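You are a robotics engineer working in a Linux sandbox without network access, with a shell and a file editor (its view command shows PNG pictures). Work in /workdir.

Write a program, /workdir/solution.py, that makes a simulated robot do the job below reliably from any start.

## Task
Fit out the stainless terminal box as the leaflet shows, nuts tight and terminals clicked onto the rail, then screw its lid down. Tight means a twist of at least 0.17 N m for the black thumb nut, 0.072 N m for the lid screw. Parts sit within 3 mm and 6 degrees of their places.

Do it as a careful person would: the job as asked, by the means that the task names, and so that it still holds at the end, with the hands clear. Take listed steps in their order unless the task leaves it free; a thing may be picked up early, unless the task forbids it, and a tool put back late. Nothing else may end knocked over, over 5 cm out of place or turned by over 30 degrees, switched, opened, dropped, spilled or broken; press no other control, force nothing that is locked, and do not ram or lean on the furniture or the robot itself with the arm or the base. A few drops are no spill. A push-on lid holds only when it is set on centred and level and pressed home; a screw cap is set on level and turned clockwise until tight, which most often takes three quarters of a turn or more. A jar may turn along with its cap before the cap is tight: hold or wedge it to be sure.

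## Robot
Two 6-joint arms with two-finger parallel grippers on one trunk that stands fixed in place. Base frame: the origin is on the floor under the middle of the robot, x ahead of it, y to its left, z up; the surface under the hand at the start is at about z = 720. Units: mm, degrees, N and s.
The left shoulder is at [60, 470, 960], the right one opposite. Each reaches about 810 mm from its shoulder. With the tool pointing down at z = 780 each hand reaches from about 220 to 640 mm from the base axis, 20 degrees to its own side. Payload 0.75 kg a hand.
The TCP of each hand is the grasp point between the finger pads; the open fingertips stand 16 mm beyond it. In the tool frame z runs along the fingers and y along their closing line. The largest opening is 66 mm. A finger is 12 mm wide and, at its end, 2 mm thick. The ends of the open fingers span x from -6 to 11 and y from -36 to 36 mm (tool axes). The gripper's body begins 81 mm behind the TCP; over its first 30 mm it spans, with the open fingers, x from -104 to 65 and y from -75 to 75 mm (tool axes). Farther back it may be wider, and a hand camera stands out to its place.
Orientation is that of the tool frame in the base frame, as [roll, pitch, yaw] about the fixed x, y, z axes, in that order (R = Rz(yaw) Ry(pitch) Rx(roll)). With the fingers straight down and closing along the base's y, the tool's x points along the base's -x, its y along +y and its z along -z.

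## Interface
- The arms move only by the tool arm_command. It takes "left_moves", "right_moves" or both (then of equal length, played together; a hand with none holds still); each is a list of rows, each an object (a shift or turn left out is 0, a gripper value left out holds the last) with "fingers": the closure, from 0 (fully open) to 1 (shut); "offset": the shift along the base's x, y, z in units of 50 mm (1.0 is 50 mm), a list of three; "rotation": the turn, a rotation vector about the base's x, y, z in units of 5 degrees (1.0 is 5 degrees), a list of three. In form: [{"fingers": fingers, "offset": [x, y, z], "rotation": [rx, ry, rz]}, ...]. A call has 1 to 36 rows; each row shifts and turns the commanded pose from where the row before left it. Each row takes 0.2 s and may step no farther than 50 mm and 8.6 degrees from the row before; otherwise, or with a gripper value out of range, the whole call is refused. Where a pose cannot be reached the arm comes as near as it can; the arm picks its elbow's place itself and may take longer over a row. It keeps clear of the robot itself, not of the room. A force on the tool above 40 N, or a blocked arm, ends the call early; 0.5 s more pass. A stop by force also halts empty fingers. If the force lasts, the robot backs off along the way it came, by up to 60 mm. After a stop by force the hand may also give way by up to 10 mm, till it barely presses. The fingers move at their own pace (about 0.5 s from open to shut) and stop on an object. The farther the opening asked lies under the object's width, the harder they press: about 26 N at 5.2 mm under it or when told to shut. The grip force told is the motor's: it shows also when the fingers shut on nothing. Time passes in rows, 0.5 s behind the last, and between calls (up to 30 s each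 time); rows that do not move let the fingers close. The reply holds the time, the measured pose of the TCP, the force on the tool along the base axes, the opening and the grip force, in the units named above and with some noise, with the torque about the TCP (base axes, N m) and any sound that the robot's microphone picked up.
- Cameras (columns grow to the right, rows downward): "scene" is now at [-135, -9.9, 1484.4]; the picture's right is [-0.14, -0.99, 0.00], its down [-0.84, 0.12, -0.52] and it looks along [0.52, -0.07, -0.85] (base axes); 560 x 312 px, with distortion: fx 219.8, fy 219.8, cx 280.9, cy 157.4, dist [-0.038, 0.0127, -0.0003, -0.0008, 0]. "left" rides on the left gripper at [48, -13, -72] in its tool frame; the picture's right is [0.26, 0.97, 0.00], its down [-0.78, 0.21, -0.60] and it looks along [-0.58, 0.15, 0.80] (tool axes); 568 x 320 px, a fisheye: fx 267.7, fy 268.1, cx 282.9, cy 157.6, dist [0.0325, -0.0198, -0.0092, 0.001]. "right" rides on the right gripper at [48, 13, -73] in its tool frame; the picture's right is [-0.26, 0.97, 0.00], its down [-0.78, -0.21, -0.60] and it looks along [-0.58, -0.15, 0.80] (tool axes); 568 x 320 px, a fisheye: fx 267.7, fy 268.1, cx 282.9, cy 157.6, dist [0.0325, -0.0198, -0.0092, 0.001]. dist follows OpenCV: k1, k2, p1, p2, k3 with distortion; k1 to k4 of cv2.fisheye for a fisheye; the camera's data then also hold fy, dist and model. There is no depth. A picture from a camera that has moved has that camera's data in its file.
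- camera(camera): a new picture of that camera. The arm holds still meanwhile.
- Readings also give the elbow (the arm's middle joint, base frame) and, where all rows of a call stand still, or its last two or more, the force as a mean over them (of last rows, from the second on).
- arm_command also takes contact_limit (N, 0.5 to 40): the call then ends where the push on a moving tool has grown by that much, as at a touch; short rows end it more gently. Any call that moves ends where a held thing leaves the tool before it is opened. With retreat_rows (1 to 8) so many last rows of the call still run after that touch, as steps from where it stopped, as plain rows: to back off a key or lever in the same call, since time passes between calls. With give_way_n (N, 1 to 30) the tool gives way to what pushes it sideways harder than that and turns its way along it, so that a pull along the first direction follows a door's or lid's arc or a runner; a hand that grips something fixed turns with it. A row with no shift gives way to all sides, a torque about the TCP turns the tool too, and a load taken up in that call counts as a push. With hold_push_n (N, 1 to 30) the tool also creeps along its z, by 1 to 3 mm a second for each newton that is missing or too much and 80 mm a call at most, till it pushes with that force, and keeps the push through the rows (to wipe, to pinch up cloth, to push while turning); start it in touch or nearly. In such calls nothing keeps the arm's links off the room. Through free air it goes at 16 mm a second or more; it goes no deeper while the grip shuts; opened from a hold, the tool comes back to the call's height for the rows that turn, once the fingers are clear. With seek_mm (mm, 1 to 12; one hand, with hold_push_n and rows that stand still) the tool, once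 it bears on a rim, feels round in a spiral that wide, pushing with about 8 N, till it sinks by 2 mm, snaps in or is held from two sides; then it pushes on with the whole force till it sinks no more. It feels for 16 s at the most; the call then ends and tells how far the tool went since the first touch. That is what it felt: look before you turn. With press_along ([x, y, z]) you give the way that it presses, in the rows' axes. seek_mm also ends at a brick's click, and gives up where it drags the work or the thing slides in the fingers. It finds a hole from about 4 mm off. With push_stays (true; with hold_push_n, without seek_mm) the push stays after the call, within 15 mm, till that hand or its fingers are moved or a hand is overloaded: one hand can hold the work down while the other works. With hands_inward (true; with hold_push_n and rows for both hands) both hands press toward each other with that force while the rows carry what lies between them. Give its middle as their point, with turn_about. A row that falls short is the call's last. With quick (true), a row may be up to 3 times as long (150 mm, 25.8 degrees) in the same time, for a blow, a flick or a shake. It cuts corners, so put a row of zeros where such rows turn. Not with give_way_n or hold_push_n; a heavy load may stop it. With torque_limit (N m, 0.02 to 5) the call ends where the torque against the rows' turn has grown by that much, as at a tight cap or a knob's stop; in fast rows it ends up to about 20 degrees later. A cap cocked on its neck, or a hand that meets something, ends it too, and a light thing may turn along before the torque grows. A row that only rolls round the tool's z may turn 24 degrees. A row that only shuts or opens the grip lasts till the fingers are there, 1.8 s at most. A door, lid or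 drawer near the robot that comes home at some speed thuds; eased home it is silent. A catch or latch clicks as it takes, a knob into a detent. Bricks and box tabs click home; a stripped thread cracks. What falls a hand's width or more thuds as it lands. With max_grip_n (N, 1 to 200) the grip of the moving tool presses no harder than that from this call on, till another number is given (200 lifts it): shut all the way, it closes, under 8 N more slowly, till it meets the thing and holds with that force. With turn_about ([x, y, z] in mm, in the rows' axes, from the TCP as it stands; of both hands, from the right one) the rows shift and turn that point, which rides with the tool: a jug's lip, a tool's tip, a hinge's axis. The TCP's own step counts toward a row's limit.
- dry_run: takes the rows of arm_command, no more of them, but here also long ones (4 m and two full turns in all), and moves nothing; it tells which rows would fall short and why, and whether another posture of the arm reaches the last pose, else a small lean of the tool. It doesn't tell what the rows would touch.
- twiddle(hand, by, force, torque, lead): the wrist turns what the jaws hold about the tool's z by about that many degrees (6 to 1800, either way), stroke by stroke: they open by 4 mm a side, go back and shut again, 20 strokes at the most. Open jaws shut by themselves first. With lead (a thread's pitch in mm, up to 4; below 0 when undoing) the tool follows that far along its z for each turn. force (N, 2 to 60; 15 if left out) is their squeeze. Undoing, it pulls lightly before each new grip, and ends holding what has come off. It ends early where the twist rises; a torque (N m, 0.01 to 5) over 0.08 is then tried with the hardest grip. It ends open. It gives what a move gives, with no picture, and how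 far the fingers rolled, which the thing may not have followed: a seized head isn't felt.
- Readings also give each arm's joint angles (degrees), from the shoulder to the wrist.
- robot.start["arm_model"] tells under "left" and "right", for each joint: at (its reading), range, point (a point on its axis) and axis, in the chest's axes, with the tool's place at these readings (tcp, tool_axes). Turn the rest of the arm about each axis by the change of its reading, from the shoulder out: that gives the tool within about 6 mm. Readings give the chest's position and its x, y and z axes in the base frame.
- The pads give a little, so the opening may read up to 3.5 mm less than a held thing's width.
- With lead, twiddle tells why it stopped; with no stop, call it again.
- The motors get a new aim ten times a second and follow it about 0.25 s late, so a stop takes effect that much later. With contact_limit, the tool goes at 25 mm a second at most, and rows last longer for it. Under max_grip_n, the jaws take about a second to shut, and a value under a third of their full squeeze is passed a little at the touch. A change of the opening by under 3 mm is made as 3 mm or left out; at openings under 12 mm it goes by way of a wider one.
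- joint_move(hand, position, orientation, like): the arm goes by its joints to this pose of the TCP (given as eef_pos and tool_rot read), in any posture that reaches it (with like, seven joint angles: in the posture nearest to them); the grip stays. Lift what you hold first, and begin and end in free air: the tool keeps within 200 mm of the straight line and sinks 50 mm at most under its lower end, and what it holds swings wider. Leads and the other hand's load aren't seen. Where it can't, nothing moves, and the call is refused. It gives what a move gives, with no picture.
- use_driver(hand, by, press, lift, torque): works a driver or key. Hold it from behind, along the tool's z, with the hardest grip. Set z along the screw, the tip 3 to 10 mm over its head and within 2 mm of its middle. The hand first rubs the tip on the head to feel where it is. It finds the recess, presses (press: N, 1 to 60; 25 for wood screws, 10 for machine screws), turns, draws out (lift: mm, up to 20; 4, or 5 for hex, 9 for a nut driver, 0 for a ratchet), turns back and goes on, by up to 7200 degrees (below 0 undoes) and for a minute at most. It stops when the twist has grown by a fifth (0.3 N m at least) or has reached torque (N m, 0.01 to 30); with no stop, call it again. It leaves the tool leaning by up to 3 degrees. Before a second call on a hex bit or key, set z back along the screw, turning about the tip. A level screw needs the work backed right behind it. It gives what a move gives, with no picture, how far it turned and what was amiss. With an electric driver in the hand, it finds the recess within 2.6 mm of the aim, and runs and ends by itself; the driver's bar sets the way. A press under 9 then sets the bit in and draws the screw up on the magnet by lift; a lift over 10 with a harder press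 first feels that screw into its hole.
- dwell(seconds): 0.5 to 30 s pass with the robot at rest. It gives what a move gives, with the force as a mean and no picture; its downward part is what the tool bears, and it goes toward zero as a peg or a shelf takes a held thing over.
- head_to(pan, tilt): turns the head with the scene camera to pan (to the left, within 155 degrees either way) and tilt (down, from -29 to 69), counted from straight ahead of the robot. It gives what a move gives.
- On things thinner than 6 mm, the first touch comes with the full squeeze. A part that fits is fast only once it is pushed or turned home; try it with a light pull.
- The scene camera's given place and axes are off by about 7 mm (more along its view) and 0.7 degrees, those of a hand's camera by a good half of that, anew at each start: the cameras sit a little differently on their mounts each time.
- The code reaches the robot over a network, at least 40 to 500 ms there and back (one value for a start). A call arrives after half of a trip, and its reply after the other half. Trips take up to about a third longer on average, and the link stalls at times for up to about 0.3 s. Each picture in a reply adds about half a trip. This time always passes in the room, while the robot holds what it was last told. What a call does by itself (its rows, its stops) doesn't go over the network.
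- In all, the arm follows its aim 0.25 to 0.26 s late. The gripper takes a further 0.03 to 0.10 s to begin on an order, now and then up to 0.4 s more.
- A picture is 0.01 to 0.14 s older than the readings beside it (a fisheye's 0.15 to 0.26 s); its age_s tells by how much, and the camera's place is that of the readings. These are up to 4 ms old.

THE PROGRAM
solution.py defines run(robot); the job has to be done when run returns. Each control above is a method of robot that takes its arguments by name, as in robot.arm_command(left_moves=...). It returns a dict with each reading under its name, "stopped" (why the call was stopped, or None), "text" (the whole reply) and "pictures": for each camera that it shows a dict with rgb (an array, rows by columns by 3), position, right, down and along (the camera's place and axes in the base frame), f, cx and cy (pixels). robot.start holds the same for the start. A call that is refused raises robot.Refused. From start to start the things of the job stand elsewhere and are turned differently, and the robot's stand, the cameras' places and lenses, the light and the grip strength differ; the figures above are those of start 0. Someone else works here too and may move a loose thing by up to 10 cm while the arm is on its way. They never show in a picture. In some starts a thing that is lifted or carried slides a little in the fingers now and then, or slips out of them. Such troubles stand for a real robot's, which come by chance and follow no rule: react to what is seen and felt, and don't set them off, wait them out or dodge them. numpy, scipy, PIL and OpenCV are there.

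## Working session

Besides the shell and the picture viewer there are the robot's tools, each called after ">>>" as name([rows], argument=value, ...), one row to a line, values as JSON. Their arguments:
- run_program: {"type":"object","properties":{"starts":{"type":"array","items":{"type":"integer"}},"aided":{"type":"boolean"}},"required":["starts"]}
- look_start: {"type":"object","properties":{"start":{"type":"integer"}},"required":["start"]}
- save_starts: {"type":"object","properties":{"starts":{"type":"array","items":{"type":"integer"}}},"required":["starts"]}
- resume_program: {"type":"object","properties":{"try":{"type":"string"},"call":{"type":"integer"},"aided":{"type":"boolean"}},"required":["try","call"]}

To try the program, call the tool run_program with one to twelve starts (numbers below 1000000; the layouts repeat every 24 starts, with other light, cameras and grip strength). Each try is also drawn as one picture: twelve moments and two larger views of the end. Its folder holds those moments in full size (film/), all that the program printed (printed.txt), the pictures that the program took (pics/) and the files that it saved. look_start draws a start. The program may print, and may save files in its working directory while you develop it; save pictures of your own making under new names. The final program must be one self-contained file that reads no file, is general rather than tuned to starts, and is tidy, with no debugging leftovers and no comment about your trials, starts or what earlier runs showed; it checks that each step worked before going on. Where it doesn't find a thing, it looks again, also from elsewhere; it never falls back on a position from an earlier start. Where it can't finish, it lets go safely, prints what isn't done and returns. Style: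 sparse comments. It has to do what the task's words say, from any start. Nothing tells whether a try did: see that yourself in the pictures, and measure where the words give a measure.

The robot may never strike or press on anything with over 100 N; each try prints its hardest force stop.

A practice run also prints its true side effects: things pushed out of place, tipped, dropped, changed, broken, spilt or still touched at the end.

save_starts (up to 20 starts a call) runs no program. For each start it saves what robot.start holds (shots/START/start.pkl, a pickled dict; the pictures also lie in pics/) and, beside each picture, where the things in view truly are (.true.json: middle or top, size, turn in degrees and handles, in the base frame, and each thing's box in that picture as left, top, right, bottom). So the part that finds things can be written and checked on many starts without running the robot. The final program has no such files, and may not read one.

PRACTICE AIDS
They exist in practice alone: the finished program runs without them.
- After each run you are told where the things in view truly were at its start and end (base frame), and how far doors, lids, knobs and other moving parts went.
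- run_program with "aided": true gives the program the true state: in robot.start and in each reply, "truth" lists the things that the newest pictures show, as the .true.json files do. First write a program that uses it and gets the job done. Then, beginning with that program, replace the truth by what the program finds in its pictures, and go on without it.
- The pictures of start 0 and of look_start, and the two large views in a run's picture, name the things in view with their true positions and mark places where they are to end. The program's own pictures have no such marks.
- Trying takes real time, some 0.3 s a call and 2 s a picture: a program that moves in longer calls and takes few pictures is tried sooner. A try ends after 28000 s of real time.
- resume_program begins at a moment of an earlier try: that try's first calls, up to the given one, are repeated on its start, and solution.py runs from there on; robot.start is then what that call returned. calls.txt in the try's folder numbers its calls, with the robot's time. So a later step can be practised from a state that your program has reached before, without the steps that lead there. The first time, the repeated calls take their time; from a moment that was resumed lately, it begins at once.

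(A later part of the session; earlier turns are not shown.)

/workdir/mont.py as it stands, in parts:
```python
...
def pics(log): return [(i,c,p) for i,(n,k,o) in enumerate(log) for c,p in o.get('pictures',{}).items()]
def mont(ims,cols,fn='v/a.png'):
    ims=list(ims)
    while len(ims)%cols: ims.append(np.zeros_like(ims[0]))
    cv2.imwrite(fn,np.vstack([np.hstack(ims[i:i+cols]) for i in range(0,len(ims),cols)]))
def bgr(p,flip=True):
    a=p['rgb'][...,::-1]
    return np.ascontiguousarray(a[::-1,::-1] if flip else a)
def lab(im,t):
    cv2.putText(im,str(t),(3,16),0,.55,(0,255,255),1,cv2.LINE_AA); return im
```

```bash
cd /workdir && cat xlib.py && cat src/a_geom.py && cat mont.py
```

```text
import numpy as np, pickle, cv2, os, time
from scipy.spatial.transform import Rotation as Rot
np.set_printoptions(precision=2,suppress=True,linewidth=150)
def rv(v): return Rot.from_rotvec(np.radians(v)).as_matrix()
DOWN=np.diag([-1.,1,-1])
def ori(yaw=0,pitch=0,roll=0):
    # pitch>0: fingers point ahead (+x)
    return rv([0,0,yaw])@rv([0,-pitch,0])@rv([roll,0,0])@DOWN
class X:
    def __init__(s,robot):
        s.r=robot; s.last=robot.start; s.log=[('start',{},robot.start)]
        s.cmd={h:s.pose(h) for h in('left','right')}
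    def pose(s,h):
        return np.array(s.last[h+'_eef_pos'],float),Rot.from_euler('xyz',s.last[h+'_tool_rot'],degrees=True).as_matrix()
    def call(s,name,**k):
        t=time.time()
        o=getattr(s.r,name)(**k); s.log.append((name,k,o))
        if 'left_eef_pos' in o: s.last=o
        return o
    def rows(s,dp,dr,step=40,rstep=8,n=None,f=None):
        n=n or max(1,int(np.ceil(max(np.linalg.norm(dp)/step,np.linalg.norm(dr)/rstep))))
        r={'offset':list(map(float,np.array(dp)/n/50)),'rotation':list(map(float,np.array(dr)/n/5))}
        if f is not None: r['fingers']=f
        return [dict(r) for _ in range(n)]
    def go(s,h,p,R=None,f=None,frm='meas',**k):
        p0,R0=s.pose(h) if frm=='meas' else s.cmd[h]
        if R is None: R=R0
        dr=Rot.from_matrix(R@R0.T).as_rotvec(degrees=True)
        o=s.call('arm_command',**{h+'_moves':s.rows(np.array(p)-p0,dr,f=f)},**k)
        s.cmd[h]=(np.array(p,float),R)
        p1,R1=s.pose(h)
        print(h,'go',np.array(p,float),'err',p1-p,Rot.from_matrix(R1@R.T).as_rotvec(degrees=True),'F',o[h+'_ft_force'],o['stopped'],list(o.get('pictures',{})),'t',o['time'])
        return o
    def pic(s,c):
        return s.call('camera',camera=c)
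    def save(s,name='log.pkl'):
        pickle.dump(s.log,open(name,'wb'))
def Rz(a): c,s=np.cos(a),np.sin(a); return np.array([[c,-s,0],[s,c,0],[0,0,1.]])
def Ry(a): c,s=np.cos(a),np.sin(a); return np.array([[c,0,s],[0,1.,0],[-s,0,c]])
def Rx(a): c,s=np.cos(a),np.sin(a); return np.array([[1.,0,0],[0,c,-s],[0,s,c]])
SH={'left':np.array([60,470,960.]),'right':np.array([60,-470,960.])}
SG={'left':np.array([-1,1,1,-1,1,-1.]),'right':np.ones(6)}
LO=np.radians([-175,-104,2,-175,-105,-175]);HI=np.radians([175,70,178,175,126,175])
def getq(o,h): return np.radians(np.array(o[h+'_joint angles'])[[0,1,3,4,5,6]])*SG[h]
def fk(h,q):
    R=Rz(q[0])@Ry(q[1]); p=SH[h]+R@[59.55,0,300]
    R=R@Ry(q[2]); p=p+R@[0,0,300]
    R=R@Rz(q[3])@Ry(q[4])@Rz(q[5])
    return p+R@[0,0,199.8],R
def ik(h,p,R,flip=False):
    w=np.array(p)-R[:,2]*199.8-SH[h]
    q0=np.arctan2(w[1],w[0]); r=np.hypot(w[0],w[1]); d=np.hypot(r,w[2]); a=np.hypot(59.55,300); b=300; o=np.arctan2(59.55,300)
    c=(d*d-a*a-b*b)/(2*a*b)
    if abs(c)>1: return None
    e=np.arccos(c); q1=np.arctan2(r,w[2])-np.arctan2(b*np.sin(e),a+b*np.cos(e))-o; q2=e+o
    M=(Rz(q0)@Ry(q1+q2)).T@R
    sg=-1 if flip else 1
    q4=sg*np.arccos(np.clip(M[2,2],-1,1)); q3=np.arctan2(sg*M[1,2],sg*M[0,2]); q5=np.arctan2(sg*M[2,1],-sg*M[2,0])
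    return np.array([q0,q1,q2,q3,q4,q5])
def ok(h,p,R,m=3):
    q=ik(h,p,R); m=np.radians(m)
    return q is not None and (q>LO+m).all() and (q<HI-m).all() and q[2]>np.radians(25)
CAMP={'left':np.array([48,-12.6,-72.7]),'right':np.array([48.3,12.6,-73.3])}
def look_pose(h,T,R,dist,ang=25):
    # TCP pose that puts T at distance dist, ang degrees from the tool axis as seen by the camera
    d=np.array([-np.sin(np.radians(ang)),-CAMP[h][1]/120,np.cos(np.radians(ang))]); d/=np.linalg.norm(d)
    return np.array(T)-R@(CAMP[h]+d*dist)
import numpy as np
import cv2
from scipy import ndimage
from scipy.spatial import ConvexHull
from scipy.spatial.transform import Rotation

TABLE = 720.0
EX, EY, EZ = np.eye(3)


# ---------------------------------------------------------------- poses

def unit(v):
    v = np.asarray(v, float)
    return v / np.maximum(np.linalg.norm(v, axis=-1, keepdims=True), 1e-12)


def turn(v):
    """Rotation matrix of a rotation vector in degrees."""
    return cv2.Rodrigues(np.radians(np.asarray(v, float)))[0]


def turn_of(R):
    return Rotation.from_matrix(R).as_rotvec(degrees=True)


def pose(p=(0, 0, 0), R=None):
    T = np.eye(4)
    T[:3, 3] = p
    if R is not None:
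        T[:3, :3] = R
    return T


def shift(x=0.0, y=0.0, z=0.0):
    return pose((x, y, z))


def spin(x=0.0, y=0.0, z=0.0):
    return pose(R=turn((x, y, z)))


def inv(T):
    return pose(-T[:3, :3].T @ T[:3, 3], T[:3, :3].T)


def apply(T, P):
    return np.asarray(P, float) @ T[:3, :3].T + T[:3, 3]


def nudge(T, d):
    """Shift by d[:3] and turn by d[3:] about the pose's own origin, in base axes."""
    return pose(T[:3, 3] + d[:3], turn(d[3:]) @ T[:3, :3])


def gap(A, B):
    """The nudge that takes B to A."""
    return np.r_[A[:3, 3] - B[:3, 3], turn_of(A[:3, :3] @ B[:3, :3].T)]


def heading(v):
    return np.degrees(np.arctan2(v[1], v[0]))


def wrap(a, period=360.0):
    return (a + period / 2) % period - period / 2


# ---------------------------------------------------------------- solids

class Solid:
    """A convex body with its sharp edges; round ones also know their axis."""

    def __init__(self, points, edges=(), tag="", barrel=None):
        self.points = np.asarray(points, float)
        self.edges = np.asarray(edges, int).reshape(-1, 2)
        self.tag, self.barrel = tag, barrel
        planes = ConvexHull(self.points).equations
        self.planes = planes[np.unique(planes.round(4) + 0.0, axis=0, return_index=True)[1]]


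def arrange(points, axes):
    return np.asarray(points, float)[..., [axes.index(a) for a in "xyz"]]


def prism(outline, lo, hi, axes="xyz", tag=""):
    n = len(outline)
    points = [(u, v, w) for w in (lo, hi) for u, v in outline]
    edges = [e for i in range(n) for e in ((i, (i + 1) % n), (n + i, n + (i + 1) % n), (i, n + i))]
    return Solid(arrange(points, axes), edges, tag)


def block(x0, x1, y0, y1, z0, z1, tag=""):
    return prism([(x0, y0), (x1, y0), (x1, y1), (x0, y1)], z0, z1, tag=tag)


def circle(u, v, r, n=16):
    a = (np.arange(n) + 0.5) * 2 * np.pi / n
    r = r * (1 + 3.3 / n ** 2)
    return np.c_[u + r * np.cos(a), v + r * np.sin(a)]


def cylinder(u, v, r, lo, hi, axes="xyz", tag="", n=16):
    s = prism(circle(u, v, r, n), lo, hi, axes, tag)
    s.edges = s.edges[np.abs(s.edges[:, 0] - s.edges[:, 1]) != n]
    s.barrel = (arrange((u, v, lo), axes), arrange((u, v, hi), axes), r)
    return s


def decal(outline, w, axes="xyz", tag=""):
    return arrange([(u, v, w) for u, v in outline], axes), tag


def rect(u0, u1, v0, v1):
    return [(u0, v0), (u1, v0), (u1, v1), (u0, v1)]


class Model:
    """A rigid part: convex solids, flat marks on them, and points along all its edges."""

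    def __init__(self, solids, marks=(), step=2.0):
        self.solids = solids
        self.planes = np.concatenate([s.planes for s in solids])
        self.first = np.cumsum([0] + [len(s.planes) for s in solids[:-1]])
        self.corners = np.concatenate([s.points for s in solids])
        self.middle = (self.corners.min(0) + self.corners.max(0)) / 2
        self.radius = np.linalg.norm(self.corners - self.middle, axis=1).max()
        lines = [(s.points[a], s.points[b], s.tag, True) for s in solids for a, b in s.edges]
        lines += [(p[i - 1], p[i], tag, False) for p, tag in marks for i in range(len(p))]
        self.ends = np.array([l[:2] for l in lines]).reshape(-1, 2, 3)
        count = np.maximum(1, np.linalg.norm(self.ends[:, 1] - self.ends[:, 0], axis=1) // step).astype(int)
        line = np.repeat(np.arange(len(lines)), count)
        frac = np.concatenate([(np.arange(c) + 0.5) / c for c in count] + [[]])
        along = self.ends[line, 1] - self.ends[line, 0]
        P, T = self.ends[line, 0] + along * frac[:, None], unit(along)
        keep = ~np.array([l[3] for l in lines], bool)[line] | self.creased(P, T)
        self.P, self.T, self.line, self.frac = P[keep], T[keep], line[keep], frac[keep]
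        self.tags = np.array([l[2] for l in lines], str)[self.line]

    def depth(self, P):
        """Signed distance to the surface, negative inside (a lower bound outside)."""
        d = P @ self.planes[:, :3].T + self.planes[:, 3]
        return np.maximum.reduceat(d, self.first, axis=1).min(1)

    def creased(self, P, T):
        u = unit(np.cross(T, (0.31, 0.57, 0.76)))
        v = np.cross(T, u)
        inside = sum((self.depth(P + 0.05 * (np.cos(a) * u + np.sin(a) * v)) < 0).astype(int)
                     for a in np.arange(24) * np.pi / 12)
        return (inside != 12) & (inside != 24)

    def entry(self, eye, rays):
        """How far along each ray the part begins (inf: missed)."""
        out = np.full(len(rays), np.inf)
        to = self.middle - eye
        near = np.linalg.norm(np.cross(unit(rays), to), axis=1) < self.radius
        if near.any():
            slope = rays[near] @ self.planes[:, :3].T
            slope[np.abs(slope) < 1e-9] = 1e-9
            t = -(self.planes[:, :3] @ eye + self.planes[:, 3]) / slope
            t_in = np.maximum.reduceat(np.where(slope < 0, t, 0), self.first, axis=1)
            t_out = np.minimum.reduceat(np.where(slope > 0, t, np.inf), self.first, axis=1)
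            out[near] = np.where(t_in < t_out - 1e-4, t_in, np.inf).min(1)
        return out

    def limbs(self, eye):
        """Points on the outlines of the round solids, as seen from eye."""
        P, T, tags = [np.zeros((0, 3))], [np.zeros((0, 3))], []
        for s in self.solids:
            if s.barrel:
                a, b, r = s.barrel
                axis = unit(b - a)
                e = eye - a - axis * ((eye - a) @ axis)
                c = r / max(np.linalg.norm(e), 1e-6)
                if c < 0.5:
                    n = int(min(12, max(1, np.linalg.norm(b - a) // 1.5)))
                    for side in (-1, 1):
                        out = c * unit(e) + side * np.sqrt(1 - c * c) * np.cross(axis, unit(e))
                        P.append(a + r * out + np.outer((np.arange(n) + 0.5) / n, b - a))
                        T.append(np.tile(axis, (n, 1)))
                        tags += [s.tag] * n
        return np.concatenate(P), np.concatenate(T), np.array(tags, str)
import sys,pickle,cv2,numpy as np
def pics(log): return [(i,c,p) for i,(n,k,o) in enumerate(log) for c,p in o.get('pictures',{}).items()]
def mont(ims,cols,fn='v/a.png'):
    ims=list(ims)
    while len(ims)%cols: ims.append(np.zeros_like(ims[0]))
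    cv2.imwrite(fn,np.vstack([np.hstack(ims[i:i+cols]) for i in range(0,len(ims),cols)]))
def bgr(p,flip=True):
    a=p['rgb'][...,::-1]
    return np.ascontiguousarray(a[::-1,::-1] if flip else a)
def lab(im,t):
    cv2.putText(im,str(t),(3,16),0,.55,(0,255,255),1,cv2.LINE_AA); return im
```

```bash
cd /workdir && cat ba.py && cat shapes0.py && cat t8.py
```

```text
# offline bundle adjustment of camera poses, object poses and shape parameters
import sys; sys.path.insert(0,'src')
from a_geom import *
import pickle, scipy.sparse as sp
from scipy.sparse.linalg import spsolve
np.set_printoptions(precision=2,suppress=True,linewidth=170)
K=(267.7,268.1,282.9,157.6); KD=np.array([0.0325,-0.0198,-0.0092,0.001])
def proj(P,K=K,k=KD):
    r=np.hypot(P[:,0],P[:,1])+1e-9; t=np.minimum(np.arctan2(r,P[:,2]),1.3); t2=t*t
    d=t*(1+t2*(k[0]+t2*(k[1]+t2*(k[2]+t2*k[3]))))/r
    return np.c_[K[0]*d*P[:,0]+K[2],K[1]*d*P[:,1]+K[3]]
def unproj(U,K=K,k=KD):
    U=np.asarray(U,float).reshape(-1,2); x=(U[:,0]-K[2])/K[0]; y=(U[:,1]-K[3])/K[1]; d=np.hypot(x,y)+1e-9; t=d.copy()
    for _ in range(8): t2=t*t; t=d/(1+t2*(k[0]+t2*(k[1]+t2*(k[2]+t2*k[3]))))
    return np.c_[np.sin(t)*x/d,np.sin(t)*y/d,np.cos(t)]
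def campose(p):
    U,_,V=np.linalg.svd(np.array([p['right'],p['down'],p['along']]).T); return pose(p['position'],U@V)
def samples(C,model,T,others,mask,space=2.0):
    eye=apply(inv(T),C[:3,3]); lp,lt,ltag=model.limbs(eye)
    P=np.r_[model.P,lp]; D=np.r_[model.T,lt]; idx=np.r_[np.arange(len(model.P)),-np.ones(len(lp),int)]; tags=np.r_[model.tags,ltag]
    M=inv(C)@T; Q=apply(M,P); U=proj(Q); U2=proj(apply(M,P+.1*D)); t=U2-U; ln=np.linalg.norm(t,axis=1)
    k=(U[:,0]>3)&(U[:,0]<564)&(U[:,1]>3)&(U[:,1]<316)&(Q[:,2]>0.4*np.linalg.norm(Q,axis=1))&(ln*np.linalg.norm(Q,axis=1)>.1*268*.25)
    k[k]=~mask[U[k,1].round().astype(int),U[k,0].round().astype(int)]
    d=np.linalg.norm(Q,axis=1)
    k[k]=model.entry(eye,P[k]-eye)>1-np.where(idx[k]<0,3,.25)/d[k]
    W=apply(T,P)
    for m,To in others:
        if k.any():
            I=inv(To); e=apply(I,C[:3,3]); k[k]=m.entry(e,apply(I,W[k])-e)>1-.3/d[k]
    n=unit(np.c_[-t[:,1],t[:,0]])
    P,U,n,idx,tags=P[k],U[k],n[k],idx[k],tags[k]
    Mi=inv(M)
    h=[np.isfinite(model.entry(eye,unproj(U+s*.4*n)@Mi[:3,:3].T)) for s in (1,-1)]
    sil=h[0]!=h[1]; n[h[0]&sil]*=-1
    return P,U,n,idx,tags,sil
def search(img,U,n,W,sig=None,cap=25):
    s=np.arange(-W-1,W+1.01,.5); t=np.c_[n[:,1],-n[:,0]]
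    pr=0
    for o in (-.8,0,.8):
        X=(U[:,None]+s[None,:,None]*n[:,None]+o*t[:,None]).astype(np.float32)
        pr=pr+cv2.remap(img,X[...,0],X[...,1],cv2.INTER_CUBIC,borderMode=cv2.BORDER_REPLICATE)/3
    g=np.linalg.norm(pr[:,2:]-pr[:,:-2],axis=2); s=s[1:-1]
    pk=(g[:,1:-1]>=g[:,2:])&(g[:,1:-1]>g[:,:-2])
    sc=np.minimum(g[:,1:-1],cap+.1*g[:,1:-1])*pk*np.exp(-.5*(s[1:-1]/(sig or W*.7))**2)
    j=sc.argmax(1)+1; r=np.arange(len(U)); a,b,c=g[r,j-1],g[r,j],g[r,j+1]
    off=s[j]+.25*(a-c)/np.minimum(a-2*b+c,-1e-6)
    return off,np.where(sc.max(1)>0,b,0)
def fmask(rgbs):
    m=np.percentile(np.array([r.max(2) for r in rgbs]),85,axis=0)<85
    return cv2.dilate(m.astype(np.uint8),np.ones((9,9),np.uint8))>0
def draw(rgb,C,scene,mask,z=3,col=None):
    im=cv2.resize(rgb[...,::-1],None,fx=z,fy=z,interpolation=cv2.INTER_CUBIC)
    for i,(m,T) in enumerate(scene):
        P,U,n,idx,tags,sil=samples(C,m,T,scene[:i]+scene[i+1:],mask)
        for u,s in zip(U,sil): cv2.circle(im,tuple(np.round(((u+.5)*z-.5)*16).astype(int)),12,(0,0,255) if s else (0,255,255),-1,cv2.LINE_AA,4)
    return np.ascontiguousarray(im[::-1,::-1])
def prep(rgb,s=.6): return cv2.GaussianBlur(rgb.astype(np.float32),(0,0),s)
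def jac_world(C,W,n,pivot):
    # d(n.u)/d(nudge of the points about pivot)
    I=inv(C); U=proj(apply(I,W)); g=np.stack([((proj(apply(I,W+e*.01))-U)*n).sum(1)/.01 for e in np.eye(3)],1)
    return np.c_[g,np.cross(W-pivot,g)*np.pi/180]
def gather(img,C,scene,mask,Wd,only=None,silonly=False,gmin=4):
    out=[]
    for i,(m,T) in enumerate(scene):
        if only is not None and i not in only: continue
        c=apply(inv(C)@T,m.middle)
        if c[2]<-m.radius or np.linalg.norm(c)>700: continue
        P,U,n,idx,tags,sil=samples(C,m,T,scene[:i]+scene[i+1:],mask)
        if len(P)==0: continue
        _,k=np.unique(np.c_[U//2,np.round(np.arctan2(n[:,1],n[:,0])%np.pi*2)],axis=0,return_index=True)
        if silonly: k=k[sil[k]]
        if len(k)==0: continue
        off,g=search(img,U[k],n[k],Wd)
        out.append(dict(i=i,P=P[k],U=U[k]+off[:,None]*n[k],n=n[k],idx=idx[k],g=g,off=off,sil=sil[k],tags=tags[k]))
    return out
def icp_cam(img,C,scene,mask,Ws,only=None,sig=(15,15,15,4,4,4)):
    C0=C
    for Wd in Ws:
        G=gather(img,C,scene,mask,Wd,only,silonly=Wd>3)
        if not G: return C,0,0
        W=np.concatenate([apply(scene[g['i']][1],g['P']) for g in G]); U,n,gr=[np.concatenate([g[k] for g in G]) for k in('U','n','g')]
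        for _ in range(3):
            r=((proj(apply(inv(C),W))-U)*n).sum(1); J=-jac_world(C,W,n,C[:3,3]); w=np.minimum(gr/20,1)/(1+(r/(Wd*.3))**2)/(Wd*.5)**2
            Pm=np.diag(1/np.array(sig)**2.)
            C=nudge(C,-np.linalg.solve(J.T@(J*w[:,None])+Pm,J.T@(w*r)+Pm@gap(C,C0)))
    return C,((abs(r)<.8)&(gr>6)).mean(),len(r)
def bundle(views,objs,S,B,free,Wd,iters=3,sprior=5.,verbose=True):
    """views: dict(img,C,mask,C0,sig[,objs idx]); objs: dict(k,T,T0,sig). Updates in place."""
    M={k:f(S) for k,f in B.items() if any(o['k']==k for o in objs)}
    dP={}
    for j,name in enumerate(free):
        for k in M:
            if name[0]==k or (name[0],k)==('j','b'):
                m=M[k]; S2=dict(S); S2[name]+=.01; m2=B[k](S2)
                e=m2.ends[m.line]; dP.setdefault(k,[]).append((j,(e[:,0]+(e[:,1]-e[:,0])*m.frac[:,None]-m.P)/.01))
    obs=[]
    for vi,v in enumerate(views):
        ids=v.get('objs',range(len(objs))); scene=[(M[objs[i]['k']],objs[i]['T']) for i in ids]
        for g in gather(v['img'],v['C'],scene,v['mask'],Wd,silonly=False):
            g['v']=vi; g['i']=list(ids)[g['i']]; obs.append(g)
    nv,no=len(views),len(objs); N=6*nv+6*no+len(free); ds=np.zeros(len(free))
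    for it in range(iters):
        H=np.zeros((N,N)); b=np.zeros(N)
        for g in obs:
            v,o=views[g['v']],objs[g['i']]; D=dP.get(o['k'],[]); ok=(g['idx']>=0)[:,None]
            P=g['P']+sum((d[g['idx']]*ok*ds[j] for j,d in D),0); W=apply(o['T'],P); C=v['C']
            r=((proj(apply(inv(C),W))-g['U'])*g['n']).sum(1); Jo=jac_world(C,W,g['n'],o['T'][:3,3]); Jc=-jac_world(C,W,g['n'],C[:3,3])
            gl=Jo[:,:3]@o['T'][:3,:3]
            J=np.column_stack([Jc,Jo]+[(gl*d[g['idx']]*ok).sum(1) for j,d in D]); ix=np.r_[6*g['v']+np.arange(6),6*nv+6*g['i']+np.arange(6),np.array([6*nv+6*no+j for j,d in D],int)]
            w=np.clip((g['g']-2)/20,0,1)/(1+(r/(Wd*.22))**2)/(Wd*.4)**2; g['r']=r
            H[np.ix_(ix,ix)]+=J.T@(J*w[:,None]); b[ix]+=J.T@(w*r)
        for i,(a,k) in enumerate([(v,'C') for v in views]+[(o,'T') for o in objs]):
            ix=6*i+np.arange(6); w=1/np.array(a['sig'],float)**2; H[ix,ix]+=w; b[ix]+=w*gap(a[k],a[k+'0'])
        ix=6*nv+6*no+np.arange(len(free)); H[ix,ix]+=1/sprior**2; b[ix]+=ds/sprior**2
        x=-np.linalg.solve(H,b)
        for i,(a,k) in enumerate([(v,'C') for v in views]+[(o,'T') for o in objs]): a[k]=nudge(a[k],x[6*i:6*i+6])
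        ds+=x[ix]
    for j,name in enumerate(free): S[name]+=ds[j]
    r=np.concatenate([g['r'][g['g']>8] for g in obs])
    if verbose: print('W',Wd,'n',len(r),'med',np.median(abs(r)).round(3),flush=True)
    return obs
from ba import *
S=dict(t_l=24,t_w=6,t_f=4.5,t_fw=6,t_h=32.5,t_cu=8,t_cv=8,
 n_r=12,n_h=28,n_k=15,n_hr=7,n_hole=3.5,
 p_l=94,p_w=50,p_t=2,p_hx=80,p_hy=0,p_hr=4,p_bx=32,p_by0=36,p_by1=48,p_bh=20,p_sx0=-60,p_sx1=54,p_sy0=-44,p_sy1=-32,
 r_l=92,r_w=17.5,r_iw=12.5,r_h=15,r_t=1.5,r_px0=-64,r_px1=-59,r_pw=17,r_ph=34,r_hx=80,r_hr=4,
 l_l=124,l_w=79,l_h=10,l_hx=110,l_hy=65,l_hr=3,l_wx0=38,l_wx1=95,l_wy=50,l_kx=23,l_ky=7,l_kz0=17,l_kz1=37,
 b_l=120,b_w=75,b_h=72,b_t=1.5,b_nx0=33,b_nx1=63,b_nz=42,b_hx=110,b_hy=65,b_hr=2.7,b_c=8,b_cz=72,b_cz0=62,b_sx=80,b_sy=0,b_sr=3,b_sz=35,b_fz=2,b_px=80,b_py=40,b_pr=5,b_pz=8,
 j_g=1,j_w=12,j_l=26,j_h=14,
 s_l=70,s_w=10,s_h=16,s_p=40,s_r=2.3)
def terminal(s):
    l,w,f,h=s['t_l'],s['t_w'],s['t_f'],s['t_h']
    return Model([prism([(-l,f),(l,f),(l,h-s['t_cv']),(l-s['t_cu'],h),(-l+s['t_cu'],h),(-l,h-s['t_cv'])],-w,w,'yzx')]+[block(-w,w,k*l,k*(l-s['t_fw']),0,f,'foot') for k in(-1,1)])
def nut(s): return Model([cylinder(0,0,s['n_r'],s['n_k'],s['n_h'],n=24),cylinder(0,0,s['n_hr'],0,s['n_k'])],[decal(circle(0,0,s['n_hole']),s['n_h'])])
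def plate(s):
    return Model([block(-s['p_l'],s['p_l'],-s['p_w'],s['p_w'],0,s['p_t']),block(-s['p_bx'],s['p_bx'],s['p_by0'],s['p_by1'],s['p_t'],s['p_bh'],'bar')],
     [decal(circle(k*s['p_hx'],s['p_hy'],s['p_hr']),s['p_t'],tag='hole') for k in(-1,1)]+[decal(rect(s['p_sx0'],s['p_sx1'],s['p_sy0'],s['p_sy1']),s['p_t'],tag='strip')],4)
def rail(s):
    l,w,i,h,t=[s['r_'+k] for k in('l','w','iw','h','t')]
    return Model([block(-l,l,-i,i,0,t)]+[block(-l,l,k*i,k*(i+t),0,h-t) for k in(-1,1)]+[block(-l,l,k*i,k*w,h-t,h) for k in(-1,1)]+[block(s['r_px0'],s['r_px1'],-s['r_pw'],s['r_pw'],h,s['r_ph'],'part')],
      [decal(circle(k*s['r_hx'],0,s['r_hr']),t,tag='hole') for k in(-1,1)],3)
def lid(s):
    h=s['l_h']
    return Model([block(-s['l_l'],s['l_l'],-s['l_w'],s['l_w'],0,h),block(-s['l_kx'],s['l_kx'],-s['l_ky'],s['l_ky'],s['l_kz0'],s['l_kz1'],'knob')],
     [decal(circle(a*s['l_hx'],b*s['l_hy'],s['l_hr']),h,tag='hole') for a in(-1,1) for b in(-1,1)]+[decal(rect(k*s['l_wx0'],k*s['l_wx1'],-s['l_wy'],s['l_wy']),h,tag='win') for k in(-1,1)],4)
def box(s):
    l,w,h,t,n0,n1,nz=[s['b_'+k] for k in('l','w','h','t','nx0','nx1','nz')]
    so=[block(-l,l,-w,w,0,s['b_fz'],'floor'),block(-l,l,w-t,w,0,h),block(-l,l,-w,-w+t,0,nz),block(-n0,n0,-w,-w+t,nz,h)]; mk=[]
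    for k in(-1,1):
        so+=[block(k*l,k*(l-t),-w,w,0,h),block(k*n1,k*l,-w,-w+t,nz,h),cylinder(k*s['b_sx'],s['b_sy'],s['b_sr'],s['b_pz'],s['b_sz'],tag='stud',n=8),cylinder(k*s['b_sx'],s['b_sy'],s['b_pr'],s['b_fz'],s['b_pz'],tag='post',n=12)]
        for j in(-1,1):
            x,y,c=k*s['b_hx'],j*s['b_hy'],s['b_c']; g,jw,jl,jh=[s['j_'+q] for q in'g w l h'.split()]
            so+=[block(x-c,x+c,y-c,y+c,s['b_cz0'],s['b_cz'],'corner'),cylinder(k*s['b_px'],s['b_sy']+j*s['b_py'],s['b_pr'],s['b_fz'],s['b_pz'],tag='post',n=12),
              block(k*(l+g),k*(l+g+jw),j*(w-jl),j*(w+g+jw),0,jh,'jig'),block(k*(l-jl),k*(l+g),j*(w+g),j*(w+g+jw),0,jh,'jig')]
            mk+=[decal(circle(x,y,s['b_hr'],12),s['b_cz'],tag='hole')]
    return Model(so,mk,4)
def strip(s):
    return Model([block(-s['s_l'],s['s_l'],-s['s_w'],s['s_w'],0,s['s_h'])],[decal(circle(k*s['s_p'],0,s['s_r'],12),s['s_h']) for k in(-1.5,-.5,.5,1.5)],3)
B=dict(t=terminal,n=nut,p=plate,r=rail,l=lid,b=box,s=strip)
from shapes0 import *
from mont import *
import xlib as X
L=pickle.load(open('runs/006_start0/log.pkl','rb'))
CAL={'right':np.array([[-1.7,0.36,0.38,3.98,-0.55,-2.78],[0.08,1.87,-1.53,0.14,0.26,-0.06],[0,-0.01,-0.03,0.11,0.14,-0.31],[1.78,0.48,2.06,0.25,-0.32,0.43]]),
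'left':np.array([[0.84,-0.31,-0.09,-2.65,1.41,-3.37],[-0.52,1.74,-3.74,-0.31,-0.16,-0.06],[0,0.01,-0.04,-0.29,-0.17,0.03],[0.07,-0.36,0.35,-0.14,0.2,0]])}
def tool(o,h):
    T=pose(o[h+'_eef_pos'],Rotation.from_euler('xyz',o[h+'_tool_rot'],degrees=True).as_matrix()); q=X.ik(h,T[:3,3],T[:3,:3]); c=CAL[h]
    return nudge(np.eye(4),c[3])@pose(*X.fk(h,q+np.radians(c[0]+c[2]*[0,7,3,0,0,0]))),T
def rect_view(i,ax,w,u0,u1,v0,v1,s,g):
    p=L[i][2]['pictures']['right']; o=L[i-1][2]
    Tr,Tn=tool(o,'right'); C=Tr@nudge(np.eye(4),CAL['right'][1])@inv(Tn)@campose(p); Tl,_=tool(o,'left')
    Uu,Vv=np.meshgrid(np.arange(u0,u1,1/s),np.arange(v0,v1,1/s))
    P=arrange(np.c_[Uu.ravel(),Vv.ravel(),np.full(Uu.size,w)],ax)
    U=proj(apply(inv(C)@Tl,P)).astype(np.float32).reshape(*Uu.shape,2)
    im=cv2.remap((255*(p['rgb'][...,::-1]/255)**.6).astype(np.uint8),U[...,0],U[...,1],cv2.INTER_CUBIC)
    for u in range(u0,u1,g):
        cv2.putText(im,str(u),(int((u-u0)*s)-8,im.shape[0]-4),0,.35,(0,255,255))
        for v in range(v0,v1,g): cv2.circle(im,(int((u-u0)*s),int((v-v0)*s)),1,(0,0,255) if u and v else (0,255,0),-1)
    for v in range(v0,v1,g): cv2.putText(im,str(v),(0,int((v-v0)*s)+4),0,.35,(0,255,255))
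    print(i,apply(inv(Tl),C[:3,3]))
    return im
mont([rect_view(25,'xzy',-35,-60,80,-100,30,6,10),rect_view(28,'yzx',10,-80,60,-100,30,6,10),rect_view(6,'xzy',0,-140,140,-220,40,3,20),rect_view(18,'yzx',0,-140,140,-220,40,3,20)],2)
```

```bash
cd /workdir && ls runs/004_start0 runs/004_start0/pics runs/005_start0/pics runs/005_start0/film shots/0 shots/0/pics start0/pics v; cat shots/0/pics/*scene*.true.json | head -c 3000
```

```text
runs/004_start0:
calls.txt
film
film.png
log.pkl
pics
printed.txt
solution.py

runs/004_start0/pics:
000_left.json
000_left.png
000_right.json
000_right.png
000_scene.json
000_scene.png
009_right.json
009_right.png
011_right.json
011_right.png
014_right.json
014_right.png
016_right.json
016_right.png
018_right.json
018_right.png
020_right.json
020_right.png
023_right.json
023_right.png
025_right.json
025_right.png
027_right.json
027_right.png

runs/005_start0/film:
00_0s.png
01_13s.png
02_23s.png
03_40s.png
04_52s.png
05_64s.png
06_76s.png
07_88s.png
08_99s.png
09_117s.png
10_131s.png
11_141s.png

runs/005_start0/pics:
000_left.json
000_left.png
000_right.json
000_right.png
000_scene.json
000_scene.png
008_right.json
008_right.png
011_right.json
011_right.png
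015_right.json
015_right.png
019_right.json
019_right.png
022_right.json
022_right.png
029_right.json
029_right.png
032_right.json
032_right.png
036_right.json
036_right.png
042_right.json
042_right.png
045_right.json
045_right.png
049_right.json
049_right.png
055_right.json
055_right.png
061_right.json
061_right.png
064_right.json
064_right.png
070_right.json
070_right.png
074_right.json
074_right.png
080_right.json
080_right.png
086_right.json
086_right.png
093_left.json
093_left.png
099_left.json
099_left.png
105_left.json
105_left.png
111_left.json
111_left.png
117_left.json
117_left.png
123_left.json
123_left.png
128_left.json
128_left.png
134_left.json
134_left.png
140_left.json
140_left.png
143_left.json
143_left.png
144_right.json
144_right.png
147_left.json
147_left.png
148_right.json
148_right.png
150_left.json
150_left.png
151_right.json
151_right.png
153_left.json
153_left.png
154_right.json
154_right.png

shots/0:
pics
start.pkl

shots/0/pics:
000_left.json
000_left.png
000_left.true.json
000_right.json
000_right.png
000_right.true.json
000_scene.json
000_scene.png
000_scene.true.json

start0/pics:
000_left.json
000_left.png
000_right.json
000_right.png
000_scene.json
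000_scene.png

v:
a.png
b.png
c.png
g0.png
g1.png
g2.png
{"time_s": 0.0, "things": [{"name": "mounting plate", "centre": [332.0, 290.0, 730.0], "size": [188.0, 100.0, 21.0], "yaw": -96.0, "tilt": 0, "foot_top_z": [720.0, 741.0], "box": [165, 154, 216, 178]}, {"name": "terminal rail", "centre": [292.0, -21.0, 737.0], "size": [184.0, 35.0, 34.0], "yaw": -120.0, "tilt": 0, "foot_top_z": [720.0, 754.0], "box": [246, 154, 292, 177]}, {"name": "cable entry", "centre": [613.0, 12.0, 737.0], "size": [38.0, 27.0, 34.0], "yaw": 84.0, "tilt": 0, "foot_top_z": [720.0, 754.0], "box": [250, 104, 259, 110]}, {"name": "cable entry", "centre": [597.0, -160.0, 737.0], "size": [38.0, 27.0, 34.0], "yaw": -101.0, "tilt": 0, "foot_top_z": [720.0, 754.0], "box": [288, 101, 296, 107]}, {"name": "stainless lid", "centre": [546.0, 254.0, 738.0], "size": [248.0, 158.0, 37.0], "yaw": -92.0, "tilt": 0, "foot_top_z": [720.0, 757.0], "box": [172, 109, 231, 142]}, {"name": "black thumb nut", "centre": [231.0, -281.0, 734.0], "size": [24.0, 24.0, 28.0], "yaw": 161.0, "tilt": 0, "foot_top_z": [720.0, 748.0], "box": [333, 166, 340, 172]}, {"name": "black thumb nut", "centre": [469.0, -269.0, 734.0], "size": [24.0, 24.0, 28.0], "yaw": -42.0, "tilt": 0, "foot_top_z": [720.0, 748.0], "box": [317, 121, 323, 128]}, {"name": "green terminal", "centre": [439.0, -349.0, 726.0], "size": [12.0, 48.0, 33.0], "yaw": 27.0, "tilt": 90, "foot_top_z": [720.0, 732.0], "box": [333, 125, 345, 135]}, {"name": "grey terminal", "centre": [281.0, -165.0, 726.0], "size": [12.0, 48.0, 33.0], "yaw": 86.0, "tilt": 90, "foot_top_z": [720.0, 732.0], "box": [300, 158, 309, 171]}, {"name": "grey terminal", "centre": [299.0, -256.0, 726.0], "size": [12.0, 48.0, 33.0], "yaw": -145.0, "tilt": 90, "foot_top_z": [720.0, 732.0], "box": [318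, 152, 331, 164]}, {"name": "grey terminal", "centre": [212.0, -548.0, 726.0], "size": [12.0, 48.0, 33.0], "yaw": -169.0, "tilt": 90, "foot_top_z": [720.0, 732.0]}, {"name": "blue terminal", "centre": [380.0, -258.0, 726.0], "size": [12.0, 48.0, 33.0], "yaw": 166.0, "tilt": 90, "foot_top_z": [720.0, 732.0], "box": [316, 138, 327, 147]}, {"name": "blue terminal", "centre": [325.0, -349.0, 726.0], "size": [12.0, 48.0, 33.0], "yaw": -151.0, "tilt": 90, "foot_top_z": [720.0, 732.0], "box": [339, 145, 351, 156]}, {"name": "fuse terminal", "centre": [488.0, -517.0, 726.0], "size": [12.0, 48.0, 33.0], "yaw": -72.0, "tilt": 90, "foot_top_z": [720.0, 732.0], "box": [364, 113, 375, 124]}, {"name": "green terminal", "centre": [343.0, -435.0, 726.0], "size": [12.0, 48.0, 33.0], "yaw": 135.0, "tilt": 90, "foot_top_z": [720.0, 732.0], "box": [358, 139, 371, 150]}, {"name": "end stop", "centre": [283.0, -523.0, 726.0], "size": [12.0, 48.0, 33.0], "yaw": 142.0, "tilt": 90, "foot_top_z": [720.0, 732.0], "box": [381, 149, 395, 160]}]}
```

View /workdir/start0/pics/000_scene.png

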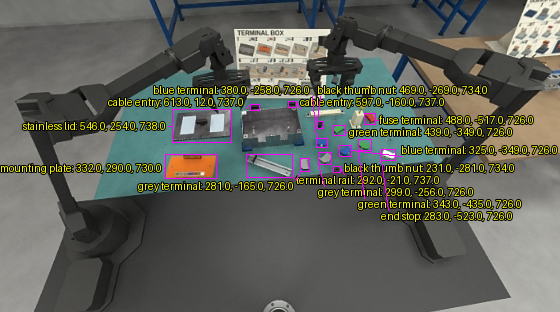

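```bash
cd /workdir && python3 -c "
from mont import *
L=pickle.load(open('runs/005_start0/log.pkl','rb'))
P=pics(L)[3:]
mont([lab(bgr(p),i) for i,c,p in P[:12]],3,'v/a.png')
mont([lab(bgr(p),i) for i,c,p in P[12:27]],3,'v/b.png')
"
```

```text
(no output)
```

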